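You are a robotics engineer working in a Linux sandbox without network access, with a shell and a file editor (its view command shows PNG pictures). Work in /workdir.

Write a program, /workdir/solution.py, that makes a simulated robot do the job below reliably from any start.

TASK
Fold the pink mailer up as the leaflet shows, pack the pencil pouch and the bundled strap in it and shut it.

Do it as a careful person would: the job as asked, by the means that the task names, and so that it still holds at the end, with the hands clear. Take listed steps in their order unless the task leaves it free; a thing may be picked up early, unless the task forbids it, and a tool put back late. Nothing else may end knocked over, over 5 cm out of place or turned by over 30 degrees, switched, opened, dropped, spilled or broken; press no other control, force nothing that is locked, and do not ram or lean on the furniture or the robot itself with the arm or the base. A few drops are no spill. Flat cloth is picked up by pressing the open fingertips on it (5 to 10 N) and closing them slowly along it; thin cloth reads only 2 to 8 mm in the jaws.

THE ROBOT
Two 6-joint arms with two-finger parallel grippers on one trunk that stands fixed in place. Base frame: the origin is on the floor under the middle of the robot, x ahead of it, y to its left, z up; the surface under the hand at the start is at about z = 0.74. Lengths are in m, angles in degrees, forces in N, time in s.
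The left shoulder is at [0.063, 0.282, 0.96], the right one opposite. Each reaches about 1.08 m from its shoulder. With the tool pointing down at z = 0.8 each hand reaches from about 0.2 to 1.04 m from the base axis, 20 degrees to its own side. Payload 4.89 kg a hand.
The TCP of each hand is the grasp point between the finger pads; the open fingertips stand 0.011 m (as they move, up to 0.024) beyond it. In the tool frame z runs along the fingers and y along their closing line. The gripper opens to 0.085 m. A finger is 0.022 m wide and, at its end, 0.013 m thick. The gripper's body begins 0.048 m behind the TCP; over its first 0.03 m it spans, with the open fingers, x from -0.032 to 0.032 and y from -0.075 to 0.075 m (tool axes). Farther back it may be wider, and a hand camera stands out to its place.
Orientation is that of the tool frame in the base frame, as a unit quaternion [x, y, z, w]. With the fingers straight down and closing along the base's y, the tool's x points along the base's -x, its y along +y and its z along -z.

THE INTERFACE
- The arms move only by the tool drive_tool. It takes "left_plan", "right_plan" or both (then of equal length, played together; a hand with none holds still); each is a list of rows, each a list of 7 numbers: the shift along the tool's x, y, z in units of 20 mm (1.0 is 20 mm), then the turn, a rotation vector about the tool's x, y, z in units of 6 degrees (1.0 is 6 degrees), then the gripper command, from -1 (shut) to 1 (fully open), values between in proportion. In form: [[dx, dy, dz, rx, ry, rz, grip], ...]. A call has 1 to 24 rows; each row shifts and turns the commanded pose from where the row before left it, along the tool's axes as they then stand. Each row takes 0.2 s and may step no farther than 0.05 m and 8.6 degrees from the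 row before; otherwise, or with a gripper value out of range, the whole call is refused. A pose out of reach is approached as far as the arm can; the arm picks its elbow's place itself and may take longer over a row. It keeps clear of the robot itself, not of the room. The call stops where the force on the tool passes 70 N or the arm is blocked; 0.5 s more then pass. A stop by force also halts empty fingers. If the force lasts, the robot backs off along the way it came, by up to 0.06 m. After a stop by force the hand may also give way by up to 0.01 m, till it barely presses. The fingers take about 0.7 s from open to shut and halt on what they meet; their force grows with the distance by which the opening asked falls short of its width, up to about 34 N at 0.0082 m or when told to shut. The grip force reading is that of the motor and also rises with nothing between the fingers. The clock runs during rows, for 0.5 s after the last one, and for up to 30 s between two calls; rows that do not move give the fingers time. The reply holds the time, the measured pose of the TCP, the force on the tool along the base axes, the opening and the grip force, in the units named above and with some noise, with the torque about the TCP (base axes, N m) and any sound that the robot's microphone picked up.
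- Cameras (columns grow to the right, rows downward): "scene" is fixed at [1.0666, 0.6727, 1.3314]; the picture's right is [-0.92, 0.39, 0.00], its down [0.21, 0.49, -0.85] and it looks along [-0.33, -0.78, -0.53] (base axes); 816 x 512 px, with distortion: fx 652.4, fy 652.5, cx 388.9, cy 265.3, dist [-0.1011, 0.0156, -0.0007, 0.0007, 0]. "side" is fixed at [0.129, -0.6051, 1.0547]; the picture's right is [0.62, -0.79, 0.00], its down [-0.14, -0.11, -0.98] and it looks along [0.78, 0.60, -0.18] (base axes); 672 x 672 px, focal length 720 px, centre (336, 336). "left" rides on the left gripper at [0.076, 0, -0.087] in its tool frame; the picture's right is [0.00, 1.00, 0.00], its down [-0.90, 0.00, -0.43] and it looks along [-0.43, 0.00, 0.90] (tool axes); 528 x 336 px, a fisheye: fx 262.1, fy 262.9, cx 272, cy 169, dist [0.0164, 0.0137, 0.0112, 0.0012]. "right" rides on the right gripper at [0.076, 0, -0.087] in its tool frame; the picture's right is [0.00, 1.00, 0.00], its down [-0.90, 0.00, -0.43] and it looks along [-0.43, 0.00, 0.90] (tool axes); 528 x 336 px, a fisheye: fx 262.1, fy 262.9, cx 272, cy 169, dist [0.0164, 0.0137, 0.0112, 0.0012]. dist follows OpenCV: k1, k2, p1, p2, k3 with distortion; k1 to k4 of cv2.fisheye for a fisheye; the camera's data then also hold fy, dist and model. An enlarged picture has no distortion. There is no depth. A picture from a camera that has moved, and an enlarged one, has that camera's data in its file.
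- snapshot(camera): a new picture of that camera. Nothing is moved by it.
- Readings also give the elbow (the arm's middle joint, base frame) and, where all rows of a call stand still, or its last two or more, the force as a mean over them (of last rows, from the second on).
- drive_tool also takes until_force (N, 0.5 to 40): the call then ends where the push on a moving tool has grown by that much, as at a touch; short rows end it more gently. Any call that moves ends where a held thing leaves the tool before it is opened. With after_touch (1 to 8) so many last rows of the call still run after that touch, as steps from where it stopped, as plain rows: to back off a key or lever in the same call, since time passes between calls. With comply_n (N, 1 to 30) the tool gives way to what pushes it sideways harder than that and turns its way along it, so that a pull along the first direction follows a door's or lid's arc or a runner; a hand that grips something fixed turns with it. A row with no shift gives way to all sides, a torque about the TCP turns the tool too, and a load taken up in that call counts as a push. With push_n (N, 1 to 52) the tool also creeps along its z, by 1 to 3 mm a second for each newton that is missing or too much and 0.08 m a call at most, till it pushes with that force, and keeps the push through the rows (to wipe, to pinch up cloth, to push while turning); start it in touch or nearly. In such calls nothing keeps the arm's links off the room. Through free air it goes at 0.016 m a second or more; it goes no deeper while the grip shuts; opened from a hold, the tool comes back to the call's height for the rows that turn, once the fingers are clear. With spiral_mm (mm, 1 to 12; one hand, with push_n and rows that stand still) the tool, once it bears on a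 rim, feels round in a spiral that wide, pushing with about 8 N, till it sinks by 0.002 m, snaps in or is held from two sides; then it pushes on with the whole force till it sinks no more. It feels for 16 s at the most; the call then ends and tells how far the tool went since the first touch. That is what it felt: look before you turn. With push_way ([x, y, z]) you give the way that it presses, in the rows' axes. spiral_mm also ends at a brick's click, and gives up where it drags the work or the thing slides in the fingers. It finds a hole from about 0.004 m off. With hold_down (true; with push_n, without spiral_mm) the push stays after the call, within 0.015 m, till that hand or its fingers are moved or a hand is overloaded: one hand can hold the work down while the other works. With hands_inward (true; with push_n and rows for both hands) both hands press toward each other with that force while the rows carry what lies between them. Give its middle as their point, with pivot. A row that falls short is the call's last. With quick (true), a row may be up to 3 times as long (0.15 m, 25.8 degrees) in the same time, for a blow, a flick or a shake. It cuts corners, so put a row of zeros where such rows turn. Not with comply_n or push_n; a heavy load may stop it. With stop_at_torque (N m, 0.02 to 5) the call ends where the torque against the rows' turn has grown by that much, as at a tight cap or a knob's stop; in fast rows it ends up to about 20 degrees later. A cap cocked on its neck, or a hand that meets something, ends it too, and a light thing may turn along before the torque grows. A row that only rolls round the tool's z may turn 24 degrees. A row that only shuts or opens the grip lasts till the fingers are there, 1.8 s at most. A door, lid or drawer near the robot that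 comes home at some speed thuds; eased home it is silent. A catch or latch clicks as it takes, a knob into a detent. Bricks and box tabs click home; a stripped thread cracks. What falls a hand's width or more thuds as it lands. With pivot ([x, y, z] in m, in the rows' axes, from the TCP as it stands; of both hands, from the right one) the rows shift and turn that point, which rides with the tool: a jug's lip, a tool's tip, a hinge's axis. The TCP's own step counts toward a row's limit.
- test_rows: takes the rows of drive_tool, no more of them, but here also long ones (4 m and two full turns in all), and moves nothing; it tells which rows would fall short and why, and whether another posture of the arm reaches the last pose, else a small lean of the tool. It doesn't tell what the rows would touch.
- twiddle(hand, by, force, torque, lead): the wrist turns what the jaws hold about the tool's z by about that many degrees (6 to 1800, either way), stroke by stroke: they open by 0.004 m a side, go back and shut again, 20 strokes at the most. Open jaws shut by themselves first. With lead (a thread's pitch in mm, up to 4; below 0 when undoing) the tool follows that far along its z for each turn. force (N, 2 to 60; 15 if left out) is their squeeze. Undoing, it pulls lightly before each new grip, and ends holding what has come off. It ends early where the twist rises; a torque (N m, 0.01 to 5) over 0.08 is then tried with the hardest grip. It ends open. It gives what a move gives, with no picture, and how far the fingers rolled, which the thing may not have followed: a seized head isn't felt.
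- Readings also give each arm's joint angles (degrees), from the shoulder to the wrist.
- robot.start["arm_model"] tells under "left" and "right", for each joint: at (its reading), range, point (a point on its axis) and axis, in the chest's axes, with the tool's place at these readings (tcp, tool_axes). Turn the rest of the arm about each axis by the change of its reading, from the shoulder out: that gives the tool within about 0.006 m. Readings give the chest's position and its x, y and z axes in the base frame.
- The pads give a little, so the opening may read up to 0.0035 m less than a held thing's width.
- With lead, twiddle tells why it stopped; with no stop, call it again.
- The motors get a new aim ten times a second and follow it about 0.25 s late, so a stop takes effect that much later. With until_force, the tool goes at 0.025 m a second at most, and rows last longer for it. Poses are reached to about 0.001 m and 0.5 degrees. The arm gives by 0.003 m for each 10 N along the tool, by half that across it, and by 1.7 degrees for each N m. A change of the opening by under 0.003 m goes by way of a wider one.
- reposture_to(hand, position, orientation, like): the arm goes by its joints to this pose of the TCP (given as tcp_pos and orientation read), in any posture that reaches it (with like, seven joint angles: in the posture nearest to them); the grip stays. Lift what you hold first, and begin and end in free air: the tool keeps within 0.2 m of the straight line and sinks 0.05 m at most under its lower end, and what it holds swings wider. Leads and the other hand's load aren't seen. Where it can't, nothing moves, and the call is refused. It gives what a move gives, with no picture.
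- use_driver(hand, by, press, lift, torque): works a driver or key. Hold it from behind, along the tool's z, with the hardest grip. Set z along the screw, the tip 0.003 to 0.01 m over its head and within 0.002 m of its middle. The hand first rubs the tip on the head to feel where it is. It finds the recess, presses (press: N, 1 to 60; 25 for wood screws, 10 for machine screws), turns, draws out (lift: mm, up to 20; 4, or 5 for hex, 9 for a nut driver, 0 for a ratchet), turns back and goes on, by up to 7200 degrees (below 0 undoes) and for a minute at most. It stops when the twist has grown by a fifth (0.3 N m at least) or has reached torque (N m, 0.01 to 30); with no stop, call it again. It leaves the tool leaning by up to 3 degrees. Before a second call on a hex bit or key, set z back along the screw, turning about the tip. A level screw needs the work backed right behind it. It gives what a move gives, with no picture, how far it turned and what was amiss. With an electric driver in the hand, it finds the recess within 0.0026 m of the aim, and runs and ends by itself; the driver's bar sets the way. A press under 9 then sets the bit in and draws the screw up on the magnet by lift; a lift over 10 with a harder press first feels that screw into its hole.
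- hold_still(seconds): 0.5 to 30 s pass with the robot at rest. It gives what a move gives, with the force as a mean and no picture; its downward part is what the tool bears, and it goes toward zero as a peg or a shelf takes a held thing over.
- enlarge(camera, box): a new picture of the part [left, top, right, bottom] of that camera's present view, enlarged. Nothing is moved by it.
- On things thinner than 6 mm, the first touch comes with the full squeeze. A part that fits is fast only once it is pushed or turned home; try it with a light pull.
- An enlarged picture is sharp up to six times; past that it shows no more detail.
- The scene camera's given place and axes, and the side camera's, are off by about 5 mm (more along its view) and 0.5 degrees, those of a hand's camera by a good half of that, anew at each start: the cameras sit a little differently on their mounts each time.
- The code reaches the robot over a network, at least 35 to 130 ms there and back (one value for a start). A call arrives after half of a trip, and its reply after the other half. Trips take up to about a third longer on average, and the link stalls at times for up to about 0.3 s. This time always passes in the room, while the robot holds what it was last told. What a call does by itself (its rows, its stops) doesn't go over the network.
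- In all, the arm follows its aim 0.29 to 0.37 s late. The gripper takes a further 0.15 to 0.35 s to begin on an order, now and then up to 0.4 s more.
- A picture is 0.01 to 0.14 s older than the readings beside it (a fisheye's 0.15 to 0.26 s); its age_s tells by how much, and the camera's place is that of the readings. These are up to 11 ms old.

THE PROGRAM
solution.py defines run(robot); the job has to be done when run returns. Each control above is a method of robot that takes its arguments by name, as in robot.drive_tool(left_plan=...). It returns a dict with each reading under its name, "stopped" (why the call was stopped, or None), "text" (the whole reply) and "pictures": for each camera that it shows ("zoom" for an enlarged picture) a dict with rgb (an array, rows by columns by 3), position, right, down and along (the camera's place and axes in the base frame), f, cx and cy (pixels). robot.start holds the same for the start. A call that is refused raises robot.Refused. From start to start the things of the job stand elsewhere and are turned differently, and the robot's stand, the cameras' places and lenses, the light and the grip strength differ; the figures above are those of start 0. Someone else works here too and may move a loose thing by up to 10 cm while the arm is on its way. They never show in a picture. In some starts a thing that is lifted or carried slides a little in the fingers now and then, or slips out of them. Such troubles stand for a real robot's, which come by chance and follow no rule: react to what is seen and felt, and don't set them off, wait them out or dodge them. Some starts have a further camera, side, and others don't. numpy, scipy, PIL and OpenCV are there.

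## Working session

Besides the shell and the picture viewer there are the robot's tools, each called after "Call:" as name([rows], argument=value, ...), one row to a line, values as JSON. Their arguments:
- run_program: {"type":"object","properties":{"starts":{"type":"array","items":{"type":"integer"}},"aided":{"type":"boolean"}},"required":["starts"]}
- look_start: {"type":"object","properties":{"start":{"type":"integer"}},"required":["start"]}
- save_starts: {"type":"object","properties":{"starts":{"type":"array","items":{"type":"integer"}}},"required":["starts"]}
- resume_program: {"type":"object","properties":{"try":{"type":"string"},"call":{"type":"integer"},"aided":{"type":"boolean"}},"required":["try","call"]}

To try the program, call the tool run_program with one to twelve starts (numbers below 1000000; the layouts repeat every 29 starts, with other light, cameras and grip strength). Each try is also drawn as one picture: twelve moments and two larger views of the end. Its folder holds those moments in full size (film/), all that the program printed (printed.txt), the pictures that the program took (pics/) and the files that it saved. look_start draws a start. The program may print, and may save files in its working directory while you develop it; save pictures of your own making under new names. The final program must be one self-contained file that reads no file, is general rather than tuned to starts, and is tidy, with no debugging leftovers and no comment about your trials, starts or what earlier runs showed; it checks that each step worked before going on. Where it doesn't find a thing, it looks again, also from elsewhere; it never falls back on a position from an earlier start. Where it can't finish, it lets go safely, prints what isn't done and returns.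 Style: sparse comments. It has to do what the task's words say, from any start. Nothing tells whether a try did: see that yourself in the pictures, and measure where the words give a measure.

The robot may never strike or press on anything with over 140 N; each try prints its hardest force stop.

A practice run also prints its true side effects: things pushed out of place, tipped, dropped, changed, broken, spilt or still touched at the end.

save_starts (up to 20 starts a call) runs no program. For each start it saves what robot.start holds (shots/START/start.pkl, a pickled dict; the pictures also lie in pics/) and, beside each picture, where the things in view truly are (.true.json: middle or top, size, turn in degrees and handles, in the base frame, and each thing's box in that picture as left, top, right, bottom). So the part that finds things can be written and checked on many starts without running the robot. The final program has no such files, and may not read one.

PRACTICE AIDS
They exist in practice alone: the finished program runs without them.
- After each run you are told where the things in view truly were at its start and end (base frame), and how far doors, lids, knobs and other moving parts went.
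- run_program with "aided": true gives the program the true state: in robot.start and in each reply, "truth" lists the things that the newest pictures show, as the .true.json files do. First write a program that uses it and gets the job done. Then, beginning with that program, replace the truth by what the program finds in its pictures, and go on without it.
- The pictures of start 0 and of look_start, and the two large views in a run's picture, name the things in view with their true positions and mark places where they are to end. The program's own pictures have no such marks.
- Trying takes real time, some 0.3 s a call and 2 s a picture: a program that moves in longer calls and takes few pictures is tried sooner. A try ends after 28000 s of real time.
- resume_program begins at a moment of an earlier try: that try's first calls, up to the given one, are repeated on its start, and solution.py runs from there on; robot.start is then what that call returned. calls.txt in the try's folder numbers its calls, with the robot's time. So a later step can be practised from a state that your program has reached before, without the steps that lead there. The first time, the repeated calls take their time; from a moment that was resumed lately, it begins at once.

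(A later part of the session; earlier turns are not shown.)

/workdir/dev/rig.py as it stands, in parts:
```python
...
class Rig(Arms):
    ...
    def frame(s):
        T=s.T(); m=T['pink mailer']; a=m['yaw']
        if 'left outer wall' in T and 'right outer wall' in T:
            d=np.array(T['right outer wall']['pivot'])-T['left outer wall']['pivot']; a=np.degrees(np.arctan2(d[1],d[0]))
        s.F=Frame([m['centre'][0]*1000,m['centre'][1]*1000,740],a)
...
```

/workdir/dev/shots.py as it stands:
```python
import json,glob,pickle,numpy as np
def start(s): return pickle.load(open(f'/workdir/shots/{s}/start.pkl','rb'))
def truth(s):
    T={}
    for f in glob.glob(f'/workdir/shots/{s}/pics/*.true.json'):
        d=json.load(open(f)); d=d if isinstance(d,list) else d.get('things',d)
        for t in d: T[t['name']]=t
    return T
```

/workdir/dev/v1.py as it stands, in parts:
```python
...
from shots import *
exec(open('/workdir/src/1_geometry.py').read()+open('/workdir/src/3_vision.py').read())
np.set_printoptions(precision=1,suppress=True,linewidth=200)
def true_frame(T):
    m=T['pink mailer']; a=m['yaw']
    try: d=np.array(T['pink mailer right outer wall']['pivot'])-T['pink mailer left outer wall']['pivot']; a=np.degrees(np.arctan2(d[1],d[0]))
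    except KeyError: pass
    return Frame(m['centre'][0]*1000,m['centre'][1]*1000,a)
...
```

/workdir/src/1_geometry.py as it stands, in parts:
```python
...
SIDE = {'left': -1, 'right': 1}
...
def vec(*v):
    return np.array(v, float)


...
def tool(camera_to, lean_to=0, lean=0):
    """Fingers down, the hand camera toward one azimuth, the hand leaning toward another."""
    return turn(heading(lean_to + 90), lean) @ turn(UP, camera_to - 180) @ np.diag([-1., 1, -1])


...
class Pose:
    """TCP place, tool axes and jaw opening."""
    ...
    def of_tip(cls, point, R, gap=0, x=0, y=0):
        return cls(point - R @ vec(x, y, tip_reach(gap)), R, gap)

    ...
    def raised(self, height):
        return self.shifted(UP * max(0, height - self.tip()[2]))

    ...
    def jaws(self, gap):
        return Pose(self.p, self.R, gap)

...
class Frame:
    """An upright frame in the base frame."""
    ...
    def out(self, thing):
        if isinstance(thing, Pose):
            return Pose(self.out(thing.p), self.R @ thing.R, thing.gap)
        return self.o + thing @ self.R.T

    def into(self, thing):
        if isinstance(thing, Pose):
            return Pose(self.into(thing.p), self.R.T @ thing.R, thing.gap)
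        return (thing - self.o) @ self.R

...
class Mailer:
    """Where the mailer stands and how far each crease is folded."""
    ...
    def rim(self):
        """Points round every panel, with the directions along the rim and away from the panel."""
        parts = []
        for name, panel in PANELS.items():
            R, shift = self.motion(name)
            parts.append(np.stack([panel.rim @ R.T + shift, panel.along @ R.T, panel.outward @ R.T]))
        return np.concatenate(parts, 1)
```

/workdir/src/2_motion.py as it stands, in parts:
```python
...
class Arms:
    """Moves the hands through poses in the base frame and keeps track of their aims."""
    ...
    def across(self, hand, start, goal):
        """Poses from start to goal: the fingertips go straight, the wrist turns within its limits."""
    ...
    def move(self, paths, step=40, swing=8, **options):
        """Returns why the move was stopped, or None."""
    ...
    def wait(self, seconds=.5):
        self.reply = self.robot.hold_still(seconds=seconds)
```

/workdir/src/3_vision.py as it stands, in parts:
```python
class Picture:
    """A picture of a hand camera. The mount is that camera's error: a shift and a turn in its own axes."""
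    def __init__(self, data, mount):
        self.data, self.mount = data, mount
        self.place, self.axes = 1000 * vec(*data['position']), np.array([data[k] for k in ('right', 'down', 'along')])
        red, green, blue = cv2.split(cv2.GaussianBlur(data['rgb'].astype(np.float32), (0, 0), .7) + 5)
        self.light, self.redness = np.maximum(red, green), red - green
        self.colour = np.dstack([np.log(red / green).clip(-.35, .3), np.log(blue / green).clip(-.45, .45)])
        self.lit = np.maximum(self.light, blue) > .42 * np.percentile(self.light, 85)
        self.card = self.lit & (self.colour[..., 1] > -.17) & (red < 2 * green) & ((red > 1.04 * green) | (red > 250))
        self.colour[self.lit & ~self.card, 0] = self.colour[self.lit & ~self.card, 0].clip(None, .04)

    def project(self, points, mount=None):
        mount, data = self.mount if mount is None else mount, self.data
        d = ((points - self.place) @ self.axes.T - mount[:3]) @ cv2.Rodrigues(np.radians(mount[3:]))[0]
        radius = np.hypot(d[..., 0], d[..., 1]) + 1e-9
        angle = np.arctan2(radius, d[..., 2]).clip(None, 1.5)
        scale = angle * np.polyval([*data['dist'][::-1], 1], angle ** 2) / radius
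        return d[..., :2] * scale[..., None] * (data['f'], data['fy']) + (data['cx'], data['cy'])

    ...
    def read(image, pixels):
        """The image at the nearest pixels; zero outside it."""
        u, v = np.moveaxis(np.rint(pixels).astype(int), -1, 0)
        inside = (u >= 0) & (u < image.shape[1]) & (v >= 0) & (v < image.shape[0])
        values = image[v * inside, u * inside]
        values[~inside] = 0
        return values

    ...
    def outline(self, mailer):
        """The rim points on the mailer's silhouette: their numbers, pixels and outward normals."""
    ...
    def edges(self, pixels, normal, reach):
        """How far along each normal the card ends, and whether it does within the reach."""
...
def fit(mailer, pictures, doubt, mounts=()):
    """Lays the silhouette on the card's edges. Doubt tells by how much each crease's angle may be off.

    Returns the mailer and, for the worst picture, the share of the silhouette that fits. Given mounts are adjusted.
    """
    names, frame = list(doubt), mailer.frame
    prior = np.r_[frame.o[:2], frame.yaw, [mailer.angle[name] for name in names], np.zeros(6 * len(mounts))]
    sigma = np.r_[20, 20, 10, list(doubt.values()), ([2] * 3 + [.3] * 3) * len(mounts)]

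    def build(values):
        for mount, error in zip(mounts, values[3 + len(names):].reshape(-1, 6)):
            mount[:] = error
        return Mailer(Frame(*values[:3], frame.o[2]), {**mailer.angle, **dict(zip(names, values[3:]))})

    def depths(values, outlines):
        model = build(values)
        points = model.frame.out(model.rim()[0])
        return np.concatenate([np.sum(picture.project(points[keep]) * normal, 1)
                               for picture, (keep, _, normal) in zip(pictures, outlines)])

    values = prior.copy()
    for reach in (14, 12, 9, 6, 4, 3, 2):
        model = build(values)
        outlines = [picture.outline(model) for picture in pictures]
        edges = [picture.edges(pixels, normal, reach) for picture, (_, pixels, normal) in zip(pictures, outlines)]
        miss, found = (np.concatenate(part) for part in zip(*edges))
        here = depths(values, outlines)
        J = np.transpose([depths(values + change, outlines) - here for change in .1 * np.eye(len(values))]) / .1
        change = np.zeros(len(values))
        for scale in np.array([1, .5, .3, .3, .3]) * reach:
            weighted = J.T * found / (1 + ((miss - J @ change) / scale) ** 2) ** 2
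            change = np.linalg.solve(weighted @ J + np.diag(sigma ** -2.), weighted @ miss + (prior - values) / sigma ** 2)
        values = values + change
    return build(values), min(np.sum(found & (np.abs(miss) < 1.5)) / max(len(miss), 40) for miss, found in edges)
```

View /workdir/tmp/m.png

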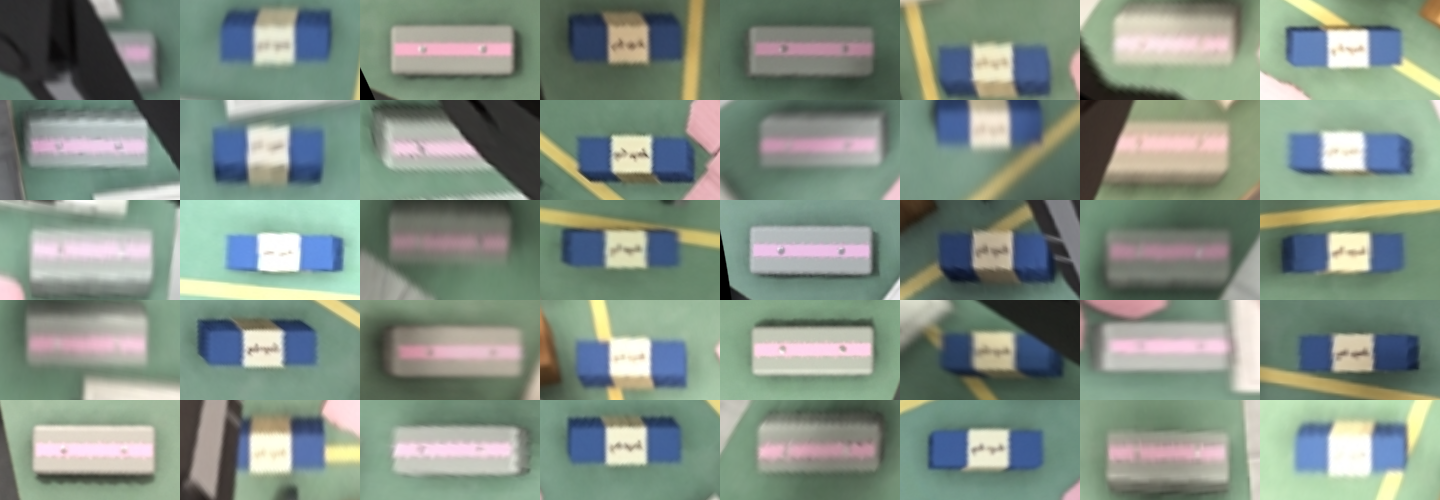

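```bash
cd /workdir && cat >> dev/shots.py <<'E'
def overlay(p,m,k=2):
    import cv2
    im=cv2.resize(p.data['rgb'],None,fx=k,fy=k,interpolation=cv2.INTER_CUBIC).copy()
    _,px,nr=p.outline(m)
    if len(px):
        d,f=p.edges(px,nr,2)
        for (u,v),dd,ff in zip(px,d,f): cv2.circle(im,(int((u+.5)*k),int((v+.5)*k)),1,(0,0,255) if ff and abs(dd)<1.5 else (255,0,0),-1)
    return im
E
cat > tmp/t.py <<'E'
import sys; sys.path.insert(0,'dev')
from v1 import *
from PIL import Image
tiles=[]
for s,h in ((19,'right'),(13,'left'),(8,'right'),(3,'left')):
    S,T=start(s),truth(s); F=true_frame(T); p=Picture(S['pictures'][h],np.zeros(6))
    m,q=fit(Mailer(F),[p],{},[p.mount]); im=overlay(p,m); c=p.project(F.out(vec(0,60,0)))*2; x=int(np.clip(c[0]-350,0,356)); y=int(np.clip(c[1]-250,0,172))
    tiles.append(im[y:y+500,x:x+700])
Image.fromarray(np.vstack([np.hstack(tiles[:2]),np.hstack(tiles[2:])])).save('tmp/m.png')
E
python tmp/t.py
```

```text
(no output)
```

View /workdir/tmp/m.png

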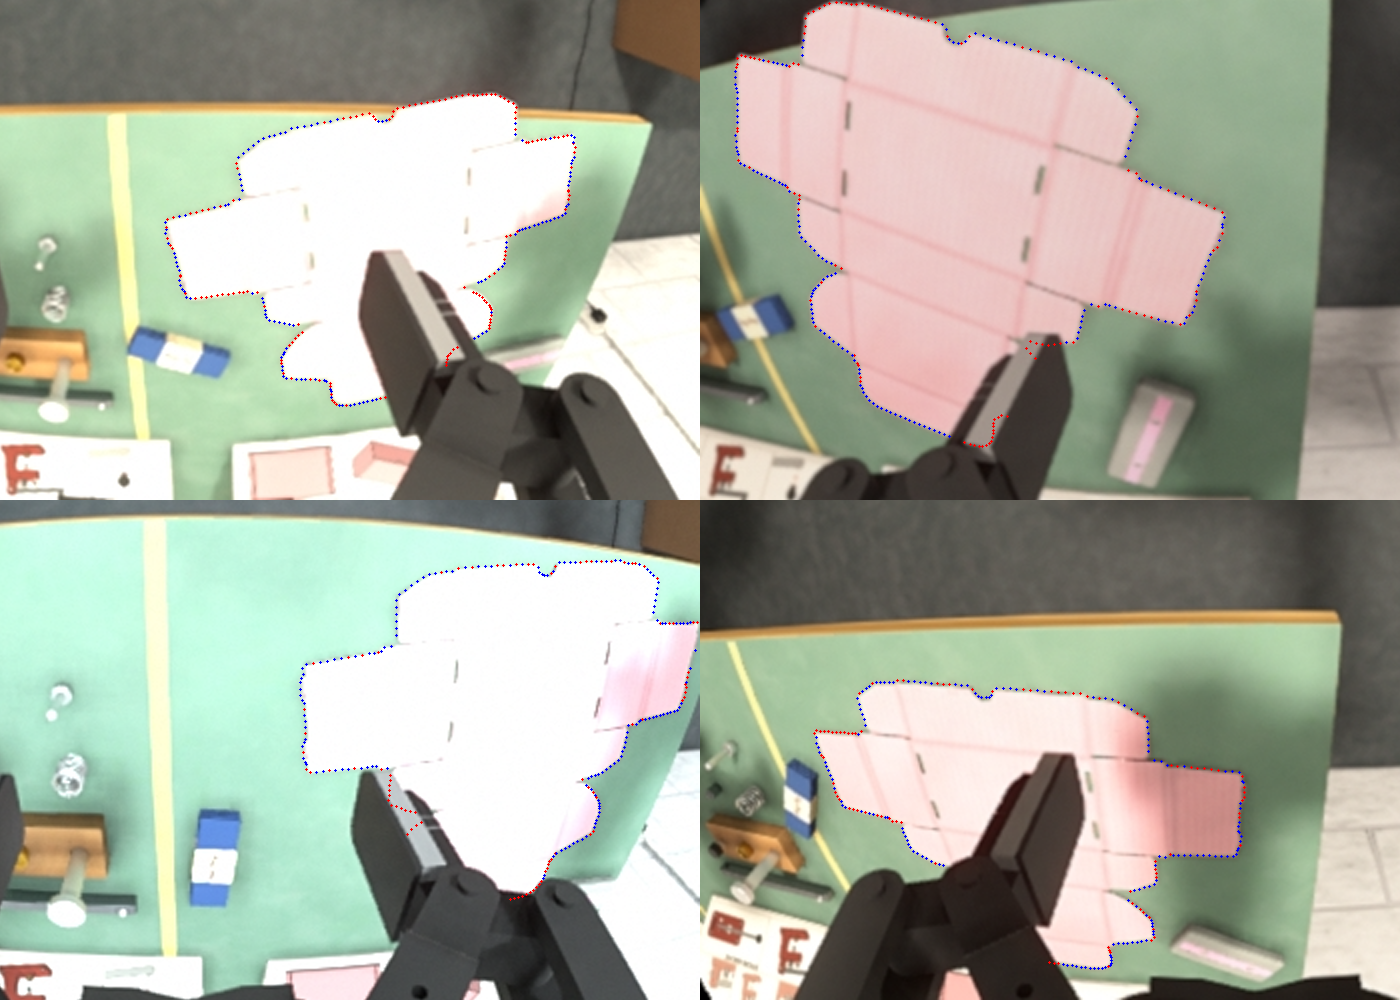

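```bash
cd /workdir && cat > dev/survey0.py <<'E'

import pickle
def run(robot):
    A=Arms(robot); out=[]
    def look(tag):
        A.wait()
        for h in SIDE: out.append((tag,h,robot.snapshot(camera=h)['pictures'][h],A.reply.get('truth')))
    def to(goals):
        P={h:A.across(h,A.aim[h],g) for h,g in goals.items()}; n=max(map(len,P.values()))
        st=A.move({h:p+p[-1:]*(n-len(p)) for h,p in P.items()})
        if st: print(st)
    A.move({h:[A.aim[h].raised(1100).jaws(0)] for h in SIDE})
    to({h:Pose.of_tip(vec(720,-k*230,1100),tool(-90*k)) for h,k in SIDE.items()}); look('out')
    to({h:Pose.of_tip(vec(720,-k*170,1040),tool(180,0,12)) for h,k in SIDE.items()}); look('in')
    pickle.dump(out,open('looks.pkl','wb'))
E
cat src/1_geometry.py src/2_motion.py dev/survey0.py > solution.py
```

```text
(no output)
```

Call:
run_program(starts=[8,19,13,1,16], aided=true)

```text
start 8: the program ran to its end; ended at 12 s after 9 calls; force stops 0; side effects: none; picture: runs/058_start8/film.png
truly, at the start (base frame, m): pink mailer middle [0.716, -0.015, 0.741], turned -83.0 degrees; pencil pouch middle [0.991, 0.156, 0.749], turned 84.0 degrees; pink mailer inside top [0.72, -0.014, 0.743], turned -83.0 degrees; bundled strap middle [0.885, -0.3, 0.748], turned 175.0 degrees; pink mailer left front ear middle [0.621, 0.085, 0.741], turned to -0.0 degrees (shut 90.0, open 0.0); pivot pin middle [0.715, -0.42, 0.763], turned -90.0 degrees; pink mailer left inner wall middle [0.693, 0.17, 0.741], turned to 0.0 degrees (shut 90.0, open 0.0); pink mailer left wall top middle [0.697, 0.138, 0.741], turned to 0.0 degrees (shut 90.0, open 0.0); pink mailer left outer wall middle [0.701, 0.105, 0.741], turned to -0.0 degrees (shut 90.0, open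 0.0); return spring middle [0.785, -0.42, 0.755], turned -90.0 degrees; pink mailer right inner wall middle [0.74, -0.199, 0.741], turned to 0.0 degrees (shut 90.0, open 0.0); ball grip middle [0.715, -0.505, 0.758], turned -90.0 degrees; pink mailer right front ear middle [0.649, -0.135, 0.741], turned to -0.0 degrees (shut 90.0, open 0.0); pink mailer right wall top middle [0.736, -0.167, 0.741], turned to 0.0 degrees (shut 90.0, open 0.0); press ram middle [0.865, -0.42, 0.791], turned -90.0 degrees; pink mailer front wall middle [0.634, -0.025, 0.741], turned to 0.0 degrees (shut 90.0, open 0.0)
truly, at the end (base frame, m): pink mailer middle [0.716, -0.015, 0.741], turned -83.0 degrees; pencil pouch middle [0.991, 0.156, 0.749], turned 84.0 degrees; pink mailer inside top [0.72, -0.014, 0.743], turned -83.0 degrees; bundled strap middle [0.885, -0.3, 0.748], turned 175.0 degrees; pink mailer right wall top middle [0.736, -0.167, 0.741], turned to 0.0 degrees (shut 90.0, open 0.0); pink mailer right inner wall middle [0.74, -0.199, 0.741], turned to 0.0 degrees (shut 90.0, open 0.0); pink mailer right outer wall middle [0.732, -0.134, 0.741], turned to -0.0 degrees (shut 90.0, open 0.0); pink mailer left inner wall middle [0.693, 0.17, 0.741], turned to 0.0 degrees (shut 90.0, open 0.0); pink mailer left wall top middle [0.697, 0.138, 0.741], turned to 0.0 degrees (shut 90.0, open 0.0); pink mailer left outer wall middle [0.701, 0.105, 0.741], turned to -0.0 degrees (shut 90.0, open 0.0); pink mailer right front ear middle [0.649, -0.135, 0.741], turned to -0.0 degrees (shut 90.0, open 0.0); pink mailer left back ear middle [0.784, 0.106, 0.741], turned to 0.0 degrees (shut 90.0, open 0.0); pink mailer right back ear middle [0.812, -0.114, 0.741], turned to 0.0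 degrees (shut 90.0, open 0.0); pink mailer left front ear middle [0.621, 0.085, 0.741], turned to -0.0 degrees (shut 90.0, open 0.0); pink mailer left lid wing middle [0.868, 0.107, 0.741], turned to 0.0 degrees (shut 90.0, open 0.0); pink mailer front wall middle [0.634, -0.025, 0.741], turned to 0.0 degrees (shut 90.0, open 0.0)
truly, parts that move: pink mailer left front ear turns from 90 (shut) to 0 (open) degrees: -0 at the start, -0 to -0 on the way, -0 at the end; pink mailer left inner wall turns from 90 (shut) to 0 (open) degrees: 0 at the start, 0 to 0 on the way, 0 at the end; pink mailer left wall top turns from 90 (shut) to 0 (open) degrees: 0 at the start, 0 to 0 on the way, 0 at the end; pink mailer left outer wall turns from 90 (shut) to 0 (open) degrees: -0 at the start, -0 to -0 on the way, -0 at the end; pink mailer right inner wall turns from 90 (shut) to 0 (open) degrees: 0 at the start, 0 to 0 on the way, 0 at the end; pink mailer right front ear turns from 90 (shut) to 0 (open) degrees: -0 at the start, -0 to -0 on the way, -0 at the end; pink mailer right wall top turns from 90 (shut) to 0 (open) degrees: 0 at the start, 0 to 0 on the way, 0 at the end; pink mailer front wall turns from 90 (shut) to 0 (open) degrees: 0 at the start, 0 to 0 on the way, 0 at the end

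start 19: the program ran to its end; ended at 11 s after 9 calls; force stops 0; side effects: none; picture: runs/058_start19/film.png
truly, at the start (base frame, m): pink mailer middle [0.693, -0.033, 0.741], turned -78.0 degrees; pencil pouch middle [0.911, 0.207, 0.749], turned 95.0 degrees; pink mailer inside top [0.697, -0.032, 0.743], turned -78.0 degrees; bundled strap middle [0.86, -0.244, 0.748], turned -111.0 degrees; pink mailer left inner wall middle [0.653, 0.148, 0.741], turned to 0.0 degrees (shut 90.0, open 0.0); pink mailer left wall top middle [0.66, 0.116, 0.741], turned to 0.0 degrees (shut 90.0, open 0.0); pink mailer left front ear middle [0.589, 0.058, 0.741], turned to -0.0 degrees (shut 90.0, open 0.0); pink mailer right front ear middle [0.636, -0.159, 0.741], turned to -0.0 degrees (shut 90.0, open 0.0); pink mailer left outer wall middle [0.667, 0.084, 0.741], turned to -0.0 degrees (shut 90.0, open 0.0); pink mailer front wall middle [0.611, -0.051, 0.741], turned to 0.0 degrees (shut 90.0, open 0.0); pink mailer right wall top middle [0.726, -0.183, 0.741], turned to 0.0 degrees (shut 90.0, open 0.0); pink mailer right inner wall middle [0.733, -0.215, 0.741], turned to 0.0 degrees (shut 90.0, open 0.0); pink mailer right outer wall middle [0.719, -0.151, 0.741], turned to -0.0 degrees (shut 90.0, open 0.0); pivot pin middle [0.715, -0.37, 0.763], turned -90.0 degrees; pink mailer left back ear middle [0.749, 0.093, 0.741], turned to 0.0 degrees (shut 90.0, open 0.0); ball grip middle [0.715, -0.455, 0.758], turned -90.0 degrees
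truly, at the end (base frame, m): pink mailer middle [0.693, -0.033, 0.741], turned -78.0 degrees; pencil pouch middle [0.911, 0.207, 0.749], turned 95.0 degrees; pink mailer inside top [0.697, -0.032, 0.743], turned -78.0 degrees; bundled strap middle [0.86, -0.244, 0.748], turned -111.0 degrees; pink mailer right wall top middle [0.726, -0.183, 0.741], turned to 0.0 degrees (shut 90.0, open 0.0); pink mailer right outer wall middle [0.719, -0.151, 0.741], turned to -0.0 degrees (shut 90.0, open 0.0); pink mailer right inner wall middle [0.733, -0.215, 0.741], turned to 0.0 degrees (shut 90.0, open 0.0); pink mailer left inner wall middle [0.653, 0.148, 0.741], turned to 0.0 degrees (shut 90.0, open 0.0); pink mailer left back ear middle [0.749, 0.093, 0.741], turned to 0.0 degrees (shut 90.0, open 0.0); pink mailer right back ear middle [0.797, -0.124, 0.741], turned to 0.0 degrees (shut 90.0, open 0.0); pink mailer left wall top middle [0.66, 0.116, 0.741], turned to 0.0 degrees (shut 90.0, open 0.0); pink mailer right front ear middle [0.636, -0.159, 0.741], turned to -0.0 degrees (shut 90.0, open 0.0); pink mailer left outer wall middle [0.667, 0.084, 0.741], turned to -0.0 degrees (shut 90.0, open 0.0); pink mailer left lid wing middle [0.833, 0.101, 0.741], turned to 0.0 degrees (shut 90.0, open 0.0); press ram middle [0.865, -0.37, 0.791], turned -90.0 degrees; pink mailer back wall middle [0.774, -0.015, 0.741], turned to -0.0 degrees (shut 90.0, open 0.0)
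truly, parts that move: pink mailer left inner wall turns from 90 (shut) to 0 (open) degrees: 0 at the start, 0 to 0 on the way, 0 at the end; pink mailer left wall top turns from 90 (shut) to 0 (open) degrees: 0 at the start, 0 to 0 on the way, 0 at the end; pink mailer left front ear turns from 90 (shut) to 0 (open) degrees: -0 at the start, -0 to -0 on the way, -0 at the end; pink mailer right front ear turns from 90 (shut) to 0 (open) degrees: -0 at the start, -0 to -0 on the way, -0 at the end; pink mailer left outer wall turns from 90 (shut) to 0 (open) degrees: -0 at the start, -0 to -0 on the way, -0 at the end; pink mailer front wall turns from 90 (shut) to 0 (open) degrees: 0 at the start, 0 to 0 on the way, 0 at the end; pink mailer right wall top turns from 90 (shut) to 0 (open) degrees: 0 at the start, 0 to 0 on the way, 0 at the end; pink mailer right inner wall turns from 90 (shut) to 0 (open) degrees: 0 at the start, 0 to 0 on the way, 0 at the end

start 13: the program ran to its end; ended at 12 s after 9 calls; force stops 0; side effects: none; picture: runs/058_start13/film.png
truly, at the start (base frame, m): pink mailer middle [0.7, -0.094, 0.741], turned -110.0 degrees; pencil pouch middle [0.934, 0.052, 0.749], turned -22.0 degrees; pink mailer inside top [0.704, -0.095, 0.743], turned -110.0 degrees; bundled strap middle [0.832, -0.37, 0.748], turned 101.0 degrees; pink mailer left front ear middle [0.662, 0.039, 0.741], turned to -0.0 degrees (shut 90.0, open 0.0); pink mailer left inner wall middle [0.765, 0.08, 0.741], turned to 0.0 degrees (shut 90.0, open 0.0); pink mailer left wall top middle [0.754, 0.05, 0.741], turned to 0.0 degrees (shut 90.0, open 0.0); pink mailer right inner wall middle [0.636, -0.268, 0.741], turned to 0.0 degrees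 (shut 90.0, open 0.0); pink mailer left outer wall middle [0.742, 0.019, 0.741], turned to -0.0 degrees (shut 90.0, open 0.0); pink mailer right wall top middle [0.647, -0.237, 0.741], turned to 0.0 degrees (shut 90.0, open 0.0); pink mailer right outer wall middle [0.658, -0.207, 0.741], turned to -0.0 degrees (shut 90.0, open 0.0); pink mailer right front ear middle [0.585, -0.169, 0.741], turned to -0.0 degrees (shut 90.0, open 0.0); pink mailer front wall middle [0.622, -0.065, 0.741], turned to 0.0 degrees (shut 90.0, open 0.0); pivot pin middle [0.715, -0.47, 0.763], turned -90.0 degrees; pink mailer left back ear middle [0.816, -0.018, 0.741], turned to 0.0 degrees (shut 90.0, open 0.0); pink mailer right back ear middle [0.739, -0.227, 0.741], turned to 0.0 degrees (shut 90.0, open 0.0)
truly, at the end (base frame, m): pink mailer middle [0.7, -0.094, 0.741], turned -110.0 degrees; pencil pouch middle [0.934, 0.052, 0.749], turned -22.0 degrees; pink mailer inside top [0.704, -0.095, 0.743], turned -110.0 degrees; bundled strap middle [0.832, -0.37, 0.748], turned 101.0 degrees; pink mailer right back ear middle [0.739, -0.227, 0.741], turned to 0.0 degrees (shut 90.0, open 0.0); pink mailer back wall middle [0.779, -0.123, 0.741], turned to -0.0 degrees (shut 90.0, open 0.0); pink mailer right outer wall middle [0.658, -0.207, 0.741], turned to -0.0 degrees (shut 90.0, open 0.0); pink mailer left inner wall middle [0.765, 0.08, 0.741], turned to 0.0 degrees (shut 90.0, open 0.0); pink mailer right wall top middle [0.647, -0.237, 0.741], turned to 0.0 degrees (shut 90.0, open 0.0); pink mailer right lid wing middle [0.821, -0.246, 0.741], turned to 0.0 degrees (shut 90.0, open 0.0); pink mailer left wall top middle [0.754, 0.05, 0.741], turned to 0.0 degrees (shut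 90.0, open 0.0); pink mailer lid middle [0.855, -0.151, 0.741], turned to -0.0 degrees (shut 90.0, open 0.0); pink mailer right inner wall middle [0.636, -0.268, 0.741], turned to 0.0 degrees (shut 90.0, open 0.0); pink mailer right front ear middle [0.585, -0.169, 0.741], turned to -0.0 degrees (shut 90.0, open 0.0); pink mailer front wall middle [0.622, -0.065, 0.741], turned to 0.0 degrees (shut 90.0, open 0.0); pink mailer left front ear middle [0.662, 0.039, 0.741], turned to -0.0 degrees (shut 90.0, open 0.0)
truly, parts that move: pink mailer left front ear turns from 90 (shut) to 0 (open) degrees: -0 at the start, -0 to -0 on the way, -0 at the end; pink mailer left inner wall turns from 90 (shut) to 0 (open) degrees: 0 at the start, 0 to 0 on the way, 0 at the end; pink mailer left wall top turns from 90 (shut) to 0 (open) degrees: 0 at the start, 0 to 0 on the way, 0 at the end; pink mailer right inner wall turns from 90 (shut) to 0 (open) degrees: 0 at the start, 0 to 0 on the way, 0 at the end; pink mailer left outer wall turns from 90 (shut) to 0 (open) degrees: -0 at the start, -0 to -0 on the way, -0 at the end; pink mailer right wall top turns from 90 (shut) to 0 (open) degrees: 0 at the start, 0 to 0 on the way, 0 at the end; pink mailer right outer wall turns from 90 (shut) to 0 (open) degrees: -0 at the start, -0 to -0 on the way, -0 at the end; pink mailer right front ear turns from 90 (shut) to 0 (open) degrees: -0 at the start, -0 to -0 on the way, -0 at the end

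start 1: the program ran to its end; ended at 12 s after 9 calls; force stops 0; side effects: none; picture: runs/058_start1/film.png
truly, at the start (base frame, m): pink mailer middle [0.562, -0.038, 0.741], turned -44.0 degrees; pencil pouch middle [0.57, 0.246, 0.749], turned 22.0 degrees; pink mailer inside top [0.565, -0.035, 0.743], turned -44.0 degrees; bundled strap middle [0.868, -0.076, 0.748], turned -49.0 degrees; pink mailer left lid wing middle [0.604, 0.152, 0.741], turned to 0.0 degrees (shut 90.0, open 0.0); pink mailer right front ear middle [0.586, -0.174, 0.741], turned to -0.0 degrees (shut 90.0, open 0.0); pink mailer front wall middle [0.505, -0.098, 0.741], turned to 0.0 degrees (shut 90.0, open 0.0); pink mailer tuck flap middle [0.731, 0.138, 0.741], turned to -0.0 degrees (shut 90.0, open 0.0); leaflet middle [0.892, 0.229, 0.873], turned -44.0 degrees; pink mailer right outer wall middle [0.649, -0.121, 0.741], turned to -0.0 degrees (shut 90.0, open 0.0); pink mailer left back ear middle [0.539, 0.098, 0.741], turned to 0.0 degrees (shut 90.0, open 0.0); pink mailer right wall top middle [0.673, -0.144, 0.741], turned to 0.0 degrees (shut 90.0, open 0.0); pink mailer lid middle [0.677, 0.081, 0.741], turned to -0.0 degrees (shut 90.0, open 0.0); pink mailer right inner wall middle [0.696, -0.166, 0.741], turned to 0.0 degrees (shut 90.0, open 0.0); pink mailer left front ear middle [0.425, -0.02, 0.741], turned to -0.0 degrees (shut 90.0, open 0.0); pink mailer right back ear middle [0.699, -0.056, 0.741], turned to 0.0 degrees (shut 90.0, open 0.0)
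truly, at the end (base frame, m): pink mailer middle [0.562, -0.038, 0.741], turned -44.0 degrees; pencil pouch middle [0.57, 0.246, 0.749], turned 22.0 degrees; pink mailer inside top [0.565, -0.035, 0.743], turned -44.0 degrees; bundled strap middle [0.868, -0.076, 0.748], turned -49.0 degrees; leaflet middle [0.892, 0.229, 0.873], turned -44.0 degrees; pink mailer right inner wall middle [0.696, -0.166, 0.741], turned to 0.0 degrees (shut 90.0, open 0.0); pink mailer tuck flap middle [0.731, 0.138, 0.741], turned to -0.0 degrees (shut 90.0, open 0.0); pink mailer right wall top middle [0.673, -0.144, 0.741], turned to 0.0 degrees (shut 90.0, open 0.0); pink mailer right outer wall middle [0.649, -0.121, 0.741], turned to -0.0 degrees (shut 90.0, open 0.0); pink mailer lid middle [0.677, 0.081, 0.741], turned to -0.0 degrees (shut 90.0, open 0.0); pink mailer right back ear middle [0.699, -0.056, 0.741], turned to 0.0 degrees (shut 90.0, open 0.0); pink mailer left lid wing middle [0.604, 0.152, 0.741], turned to 0.0 degrees (shut 90.0, open 0.0); press ram middle [0.944, -0.216, 0.791], turned -45.0 degrees; pink mailer right front ear middle [0.586, -0.174, 0.741], turned to -0.0 degrees (shut 90.0, open 0.0); pink mailer right lid wing middle [0.75, 0.012, 0.741], turned to 0.0 degrees (shut 90.0, open 0.0); pivot pin middle [0.838, -0.322, 0.763], turned -45.0 degrees
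truly, parts that move: pink mailer left lid wing turns from 90 (shut) to 0 (open) degrees: 0 at the start, 0 to 0 on the way, 0 at the end; pink mailer right front ear turns from 90 (shut) to 0 (open) degrees: -0 at the start, -0 to -0 on the way, -0 at the end; pink mailer front wall turns from 90 (shut) to 0 (open) degrees: 0 at the start, 0 to 0 on the way, 0 at the end; pink mailer tuck flap turns from 90 (shut) to 0 (open) degrees: -0 at the start, -0 to -0 on the way, -0 at the end; pink mailer right outer wall turns from 90 (shut) to 0 (open) degrees: -0 at the start, -0 to -0 on the way, -0 at the end; pink mailer left back ear turns from 90 (shut) to 0 (open) degrees: 0 at the start, 0 to 0 on the way, 0 at the end; pink mailer right wall top turns from 90 (shut) to 0 (open) degrees: 0 at the start, 0 to 0 on the way, 0 at the end; pink mailer lid turns from 90 (shut) to 0 (open) degrees: -0 at the start, -0 to -0 on the way, -0 at the end

start 16: the program ran to its end; ended at 11 s after 9 calls; force stops 0; side effects: none; picture: runs/058_start16/film.png
truly, at the start (base frame, m): pink mailer middle [0.673, -0.091, 0.741], turned -14.0 degrees; pencil pouch middle [0.6, 0.253, 0.749], turned -33.0 degrees; pink mailer inside top [0.674, -0.087, 0.743], turned -14.0 degrees; bundled strap middle [0.945, -0.077, 0.748], turned -134.0 degrees; pivot pin middle [0.838, -0.321, 0.763], turned -45.0 degrees; ball grip middle [0.898, -0.381, 0.758], turned -45.0 degrees; leaflet middle [0.877, 0.233, 0.873], turned -50.0 degrees; pink mailer right front ear middle [0.761, -0.198, 0.741], turned to -0.0 degrees (shut 90.0, open 0.0); pink mailer front wall middle [0.653, -0.172, 0.741], turned to 0.0 degrees (shut 90.0, open 0.0); return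 spring middle [0.888, -0.272, 0.755], turned -45.0 degrees; pink mailer tuck flap middle [0.732, 0.145, 0.741], turned to -0.0 degrees (shut 90.0, open 0.0); pink mailer left lid wing middle [0.615, 0.094, 0.741], turned to 0.0 degrees (shut 90.0, open 0.0); press ram middle [0.944, -0.215, 0.791], turned -45.0 degrees; upper die middle [0.948, -0.332, 0.752], turned -45.0 degrees; pink mailer lid middle [0.713, 0.069, 0.741], turned to -0.0 degrees (shut 90.0, open 0.0); pink mailer left front ear middle [0.545, -0.144, 0.741], turned to -0.0 degrees (shut 90.0, open 0.0)
truly, at the end (base frame, m): pink mailer middle [0.673, -0.091, 0.741], turned -14.0 degrees; pencil pouch middle [0.6, 0.253, 0.749], turned -33.0 degrees; pink mailer inside top [0.674, -0.087, 0.743], turned -14.0 degrees; bundled strap middle [0.945, -0.077, 0.748], turned -134.0 degrees; leaflet middle [0.877, 0.233, 0.873], turned -50.0 degrees; pink mailer tuck flap middle [0.732, 0.145, 0.741], turned to -0.0 degrees (shut 90.0, open 0.0); pink mailer right front ear middle [0.761, -0.198, 0.741], turned to -0.0 degrees (shut 90.0, open 0.0); pink mailer front wall middle [0.653, -0.172, 0.741], turned to 0.0 degrees (shut 90.0, open 0.0); pink mailer right outer wall middle [0.79, -0.12, 0.741], turned to -0.0 degrees (shut 90.0, open 0.0); pink mailer lid middle [0.713, 0.069, 0.741], turned to -0.0 degrees (shut 90.0, open 0.0); pink mailer right wall top middle [0.822, -0.128, 0.741], turned to 0.0 degrees (shut 90.0, open 0.0); press ram middle [0.944, -0.215, 0.791], turned -45.0 degrees; pink mailer right inner wall middle [0.853, -0.136, 0.741], turned to 0.0 degrees (shut 90.0, open 0.0); pink mailer left lid wing middle [0.615, 0.094, 0.741], turned to 0.0 degrees (shut 90.0, open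 0.0); pink mailer right lid wing middle [0.811, 0.045, 0.741], turned to 0.0 degrees (shut 90.0, open 0.0); pink mailer right back ear middle [0.801, -0.038, 0.741], turned to 0.0 degrees (shut 90.0, open 0.0)
truly, parts that move: pink mailer right front ear turns from 90 (shut) to 0 (open) degrees: -0 at the start, -0 to -0 on the way, -0 at the end; pink mailer front wall turns from 90 (shut) to 0 (open) degrees: 0 at the start, 0 to 0 on the way, 0 at the end; pink mailer tuck flap turns from 90 (shut) to 0 (open) degrees: -0 at the start, -0 to -0 on the way, -0 at the end; pink mailer left lid wing turns from 90 (shut) to 0 (open) degrees: 0 at the start, 0 to 0 on the way, 0 at the end; pink mailer lid turns from 90 (shut) to 0 (open) degrees: -0 at the start, -0 to -0 on the way, -0 at the end; pink mailer left front ear turns from 90 (shut) to 0 (open) degrees: -0 at the start, -0 to -0 on the way, -0 at the end; pink mailer left back ear turns from 90 (shut) to 0 (open) degrees: 0 at the start, 0 to 0 on the way, 0 at the end; pink mailer right outer wall turns from 90 (shut) to 0 (open) degrees: -0 at the start, -0 to -0 on the way, -0 at the end
```

```bash
cd /workdir && cat > tmp/t.py <<'E'
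import sys; sys.path.insert(0,'dev')
from v1 import *
from PIL import Image
rows=[]
for s in (8,13,1,16):
    L=pickle.load(open(f'runs/058_start{s}/looks.pkl','rb'))
    rows.append(np.hstack([cv2.resize(l[2]['rgb'],None,fx=.72,fy=.72,interpolation=cv2.INTER_AREA) for l in L]))
Image.fromarray(np.vstack(rows)).save('tmp/m.png')
E
python tmp/t.py
```

```text
(no output)
```

View /workdir/tmp/m.png

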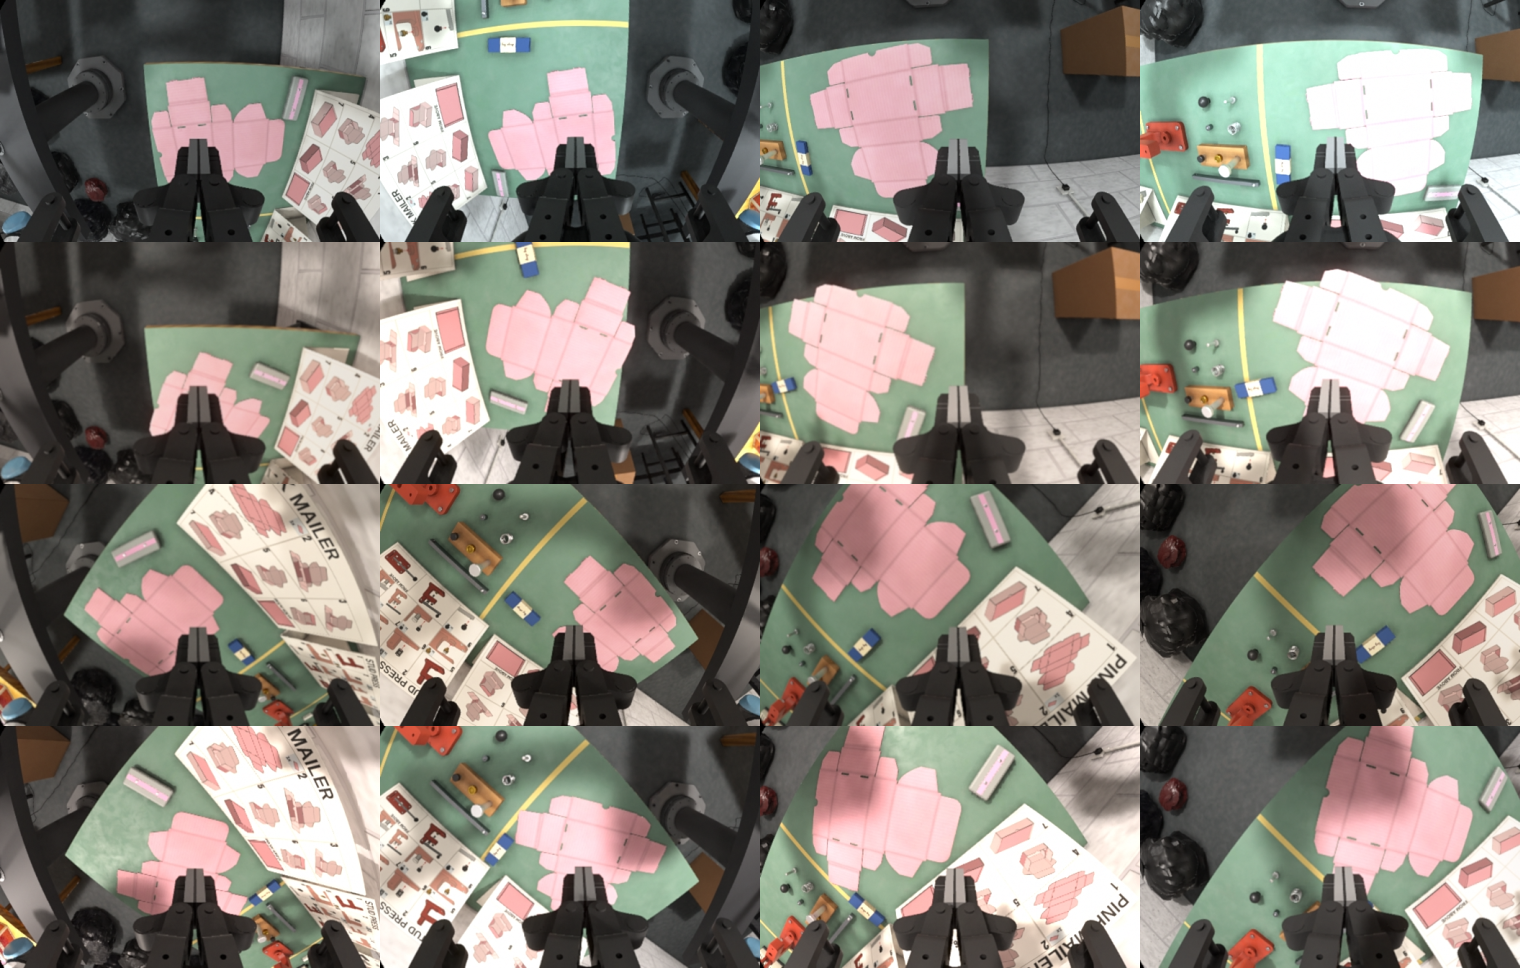

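```bash
cd /workdir && python - <<'E'
s=open('src/3_vision.py').read()
old=s[s.index("    names, frame = list(doubt)"):]
new='''    names, frame = list(doubt), mailer.frame
    prior = np.r_[frame.o[:2], frame.yaw, [mailer.angle[name] for name in names], np.zeros(6 * len(mounts))]
    sigma = np.r_[20, 20, 10, list(doubt.values()), ([2] * 3 + [.3] * 3) * len(mounts)]

    def build(values):
        for mount, error in zip(mounts, values[3 + len(names):].reshape(-1, 6)):
            mount[:] = error
        return Mailer(Frame(*values[:3], frame.o[2]), {**mailer.angle, **dict(zip(names, values[3:]))})

    def depths(values, outlines):
        model = build(values)
        points = model.frame.out(model.rim()[0])
        return np.concatenate([np.sum(picture.project(points[keep]) * normal, 1)
                               for picture, (keep, _, normal) in zip(pictures, outlines)])

    values = prior.copy()
    for reach in (14, 12, 9, 6, 4, 3, 2):
        model = build(values)
        outlines = [picture.outline(model) for picture in pictures]
        edges = [picture.edges(pixels, normal, reach) for picture, (_, pixels, normal) in zip(pictures, outlines)]
        miss, found = (np.concatenate(part) for part in zip(*edges))
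        here = depths(values, outlines)
        glare = np.repeat(np.eye(len(pictures)), [len(keep) for keep, _, _ in outlines], 1)
        J = np.vstack([[10 * (depths(values + d, outlines) - here) for d in .1 * np.eye(len(values))], glare]).T
        stiffness, pull = np.r_[sigma, [GL] * len(glare)] ** -2., np.r_[prior - values, np.zeros(len(glare))]
        change = np.zeros(len(pull))
        for scale in np.array([1, .5, .3, .3, .3]) * reach:
            weighted = J.T * found / (1 + ((miss - J @ change) / scale) ** 2) ** 2
            change = np.linalg.solve(weighted @ J + np.diag(stiffness), weighted @ miss + stiffness * pull)
        values = values + change[:len(values)]
    global RES; RES=(miss-J@change)[found], change[len(values):]
    return build(values), min(np.sum(found & (np.abs(miss) < 1.5)) / max(len(miss), 40) for miss, found in edges)
'''
s=s.replace(old,new).replace("np.maximum(red, green), red - green","np.maximum(red, green), red - AL * green")
open('tmp/vis_try.py','w').write(s)
E
cat > tmp/t.py <<'E'
import sys; sys.path.insert(0,'dev')
from v1 import *
exec(open('tmp/vis_try.py').read())
for AL,GL in ((1,.001),(1,.3),(.6,.001),(.6,.3),(0,.001),(0,.3)):
  E=[];Q=[];E1=[];RM=[]
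  for s in (8,19,13,1,16):
    L=pickle.load(open(f'runs/058_start{s}/looks.pkl','rb')); F=true_frame(truth(s)); M={h:np.zeros(6) for h in SIDE}
    P=[Picture(l[2],M[l[1]]) for l in L]
    m,q=fit(Mailer(F),P,{},list(M.values())); e=lambda m:np.r_[F.into(m.frame.o)[:2],10*(m.frame.yaw-F.yaw)]
    E.append(e(m)); Q.append(q); RM.append(np.median(np.abs(RES[0]))); g=RES[1]
    for h in SIDE:
        m1,q1=fit(m,[Picture(start(s)['pictures'][h],M[h])],{}); E1.append(e(m1)-e(m))
    if AL==.6 and GL>.1: print(s,E[-1],M,g,E1[-2:])
  print(AL,GL,'rms',np.round(np.sqrt(np.mean(np.square(E),0))*10),'held-out',np.round(np.sqrt(np.mean(np.square(E1),0))*10),'q',np.round(Q,2).tolist(),'res',np.round(RM,2).tolist())
E
python tmp/t.py
```

```text
1 0.001 rms [12.  5. 25.] held-out [17. 11. 20.] q [0.65, 0.47, 0.37, 0.48, 0.61] res [0.15, 0.18, 0.2, 0.1, 0.15]
1 0.3 rms [ 8.  7. 28.] held-out [14.  9.  9.] q [0.55, 0.19, 0.22, 0.33, 0.55] res [0.14, 0.2, 0.2, 0.09, 0.15]
0.6 0.001 rms [ 9.  4. 22.] held-out [10.  9.  9.] q [0.73, 0.61, 0.42, 0.56, 0.66] res [0.12, 0.14, 0.14, 0.09, 0.11]
8 [ 0.6 -0.3  4.7] {'left': array([-1.9,  1.1,  3.7, -0.2,  0. , -0.2]), 'right': array([ 1.8,  1.2, -3.7, -0.2,  0. ,  0.2])} [ 0.2 -0.   0.1  0.3] [array([-0.3,  0.7, -0.7]), array([ 0.8, -1.6,  0.6])]
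19 [0.4 0.1 1.6] {'left': array([ 0.2, -0.6,  0.8, -0.2,  0.3, -0.1]), 'right': array([ 1.2, -0.4,  4.3,  0.1, -0.1, -0.1])} [0.2 0.5 0.1 0.5] [array([-0.5, -0.1, -0. ]), array([0.8, 0.4, 1.5])]
13 [0.8 0.5 2.1] {'left': array([-1.6, -0.2,  4.4,  0.4,  0.2,  0. ]), 'right': array([ 2.8,  1.7,  1.8, -0.3, -0. ,  0.1])} [0.3 0.2 0.5 0.5] [array([-1.2, -0. , -0.6]), array([ 0.7, -0.9,  0.7])]
1 [0.5 0.1 1.1] {'left': array([-1.4, -1.4,  0.3,  0.1,  0. ,  0.3]), 'right': array([ 1.5,  0.2,  1.2, -0.3, -0. , -0. ])} [0.2 0.  0.1 0.1] [array([0.7, 0.6, 1.3]), array([-0.1, -0.5, -1. ])]
16 [-0.2  0.5 -1. ] {'left': array([ 1.2, -0.5,  0.6,  0.2,  0. ,  0.1]), 'right': array([-2.5,  0.8,  1.5, -0. , -0.2, -0.2])} [ 0.   0.2  0.  -0. ] [array([ 0. , -0. , -0.2]), array([ 0.7, -0.7, -0.4])]
0.6 0.3 rms [ 5.  4. 25.] held-out [7. 7. 8.] q [0.59, 0.47, 0.45, 0.3, 0.61] res [0.14, 0.12, 0.15, 0.11, 0.12]
0 0.001 rms [ 5.  4. 23.] held-out [7. 7. 9.] q [0.79, 0.68, 0.59, 0.69, 0.73] res [0.13, 0.13, 0.15, 0.14, 0.11]
0 0.3 rms [ 6.  4. 25.] held-out [5. 7. 6.] q [0.68, 0.59, 0.58, 0.55, 0.69] res [0.12, 0.13, 0.18, 0.13, 0.11]
```

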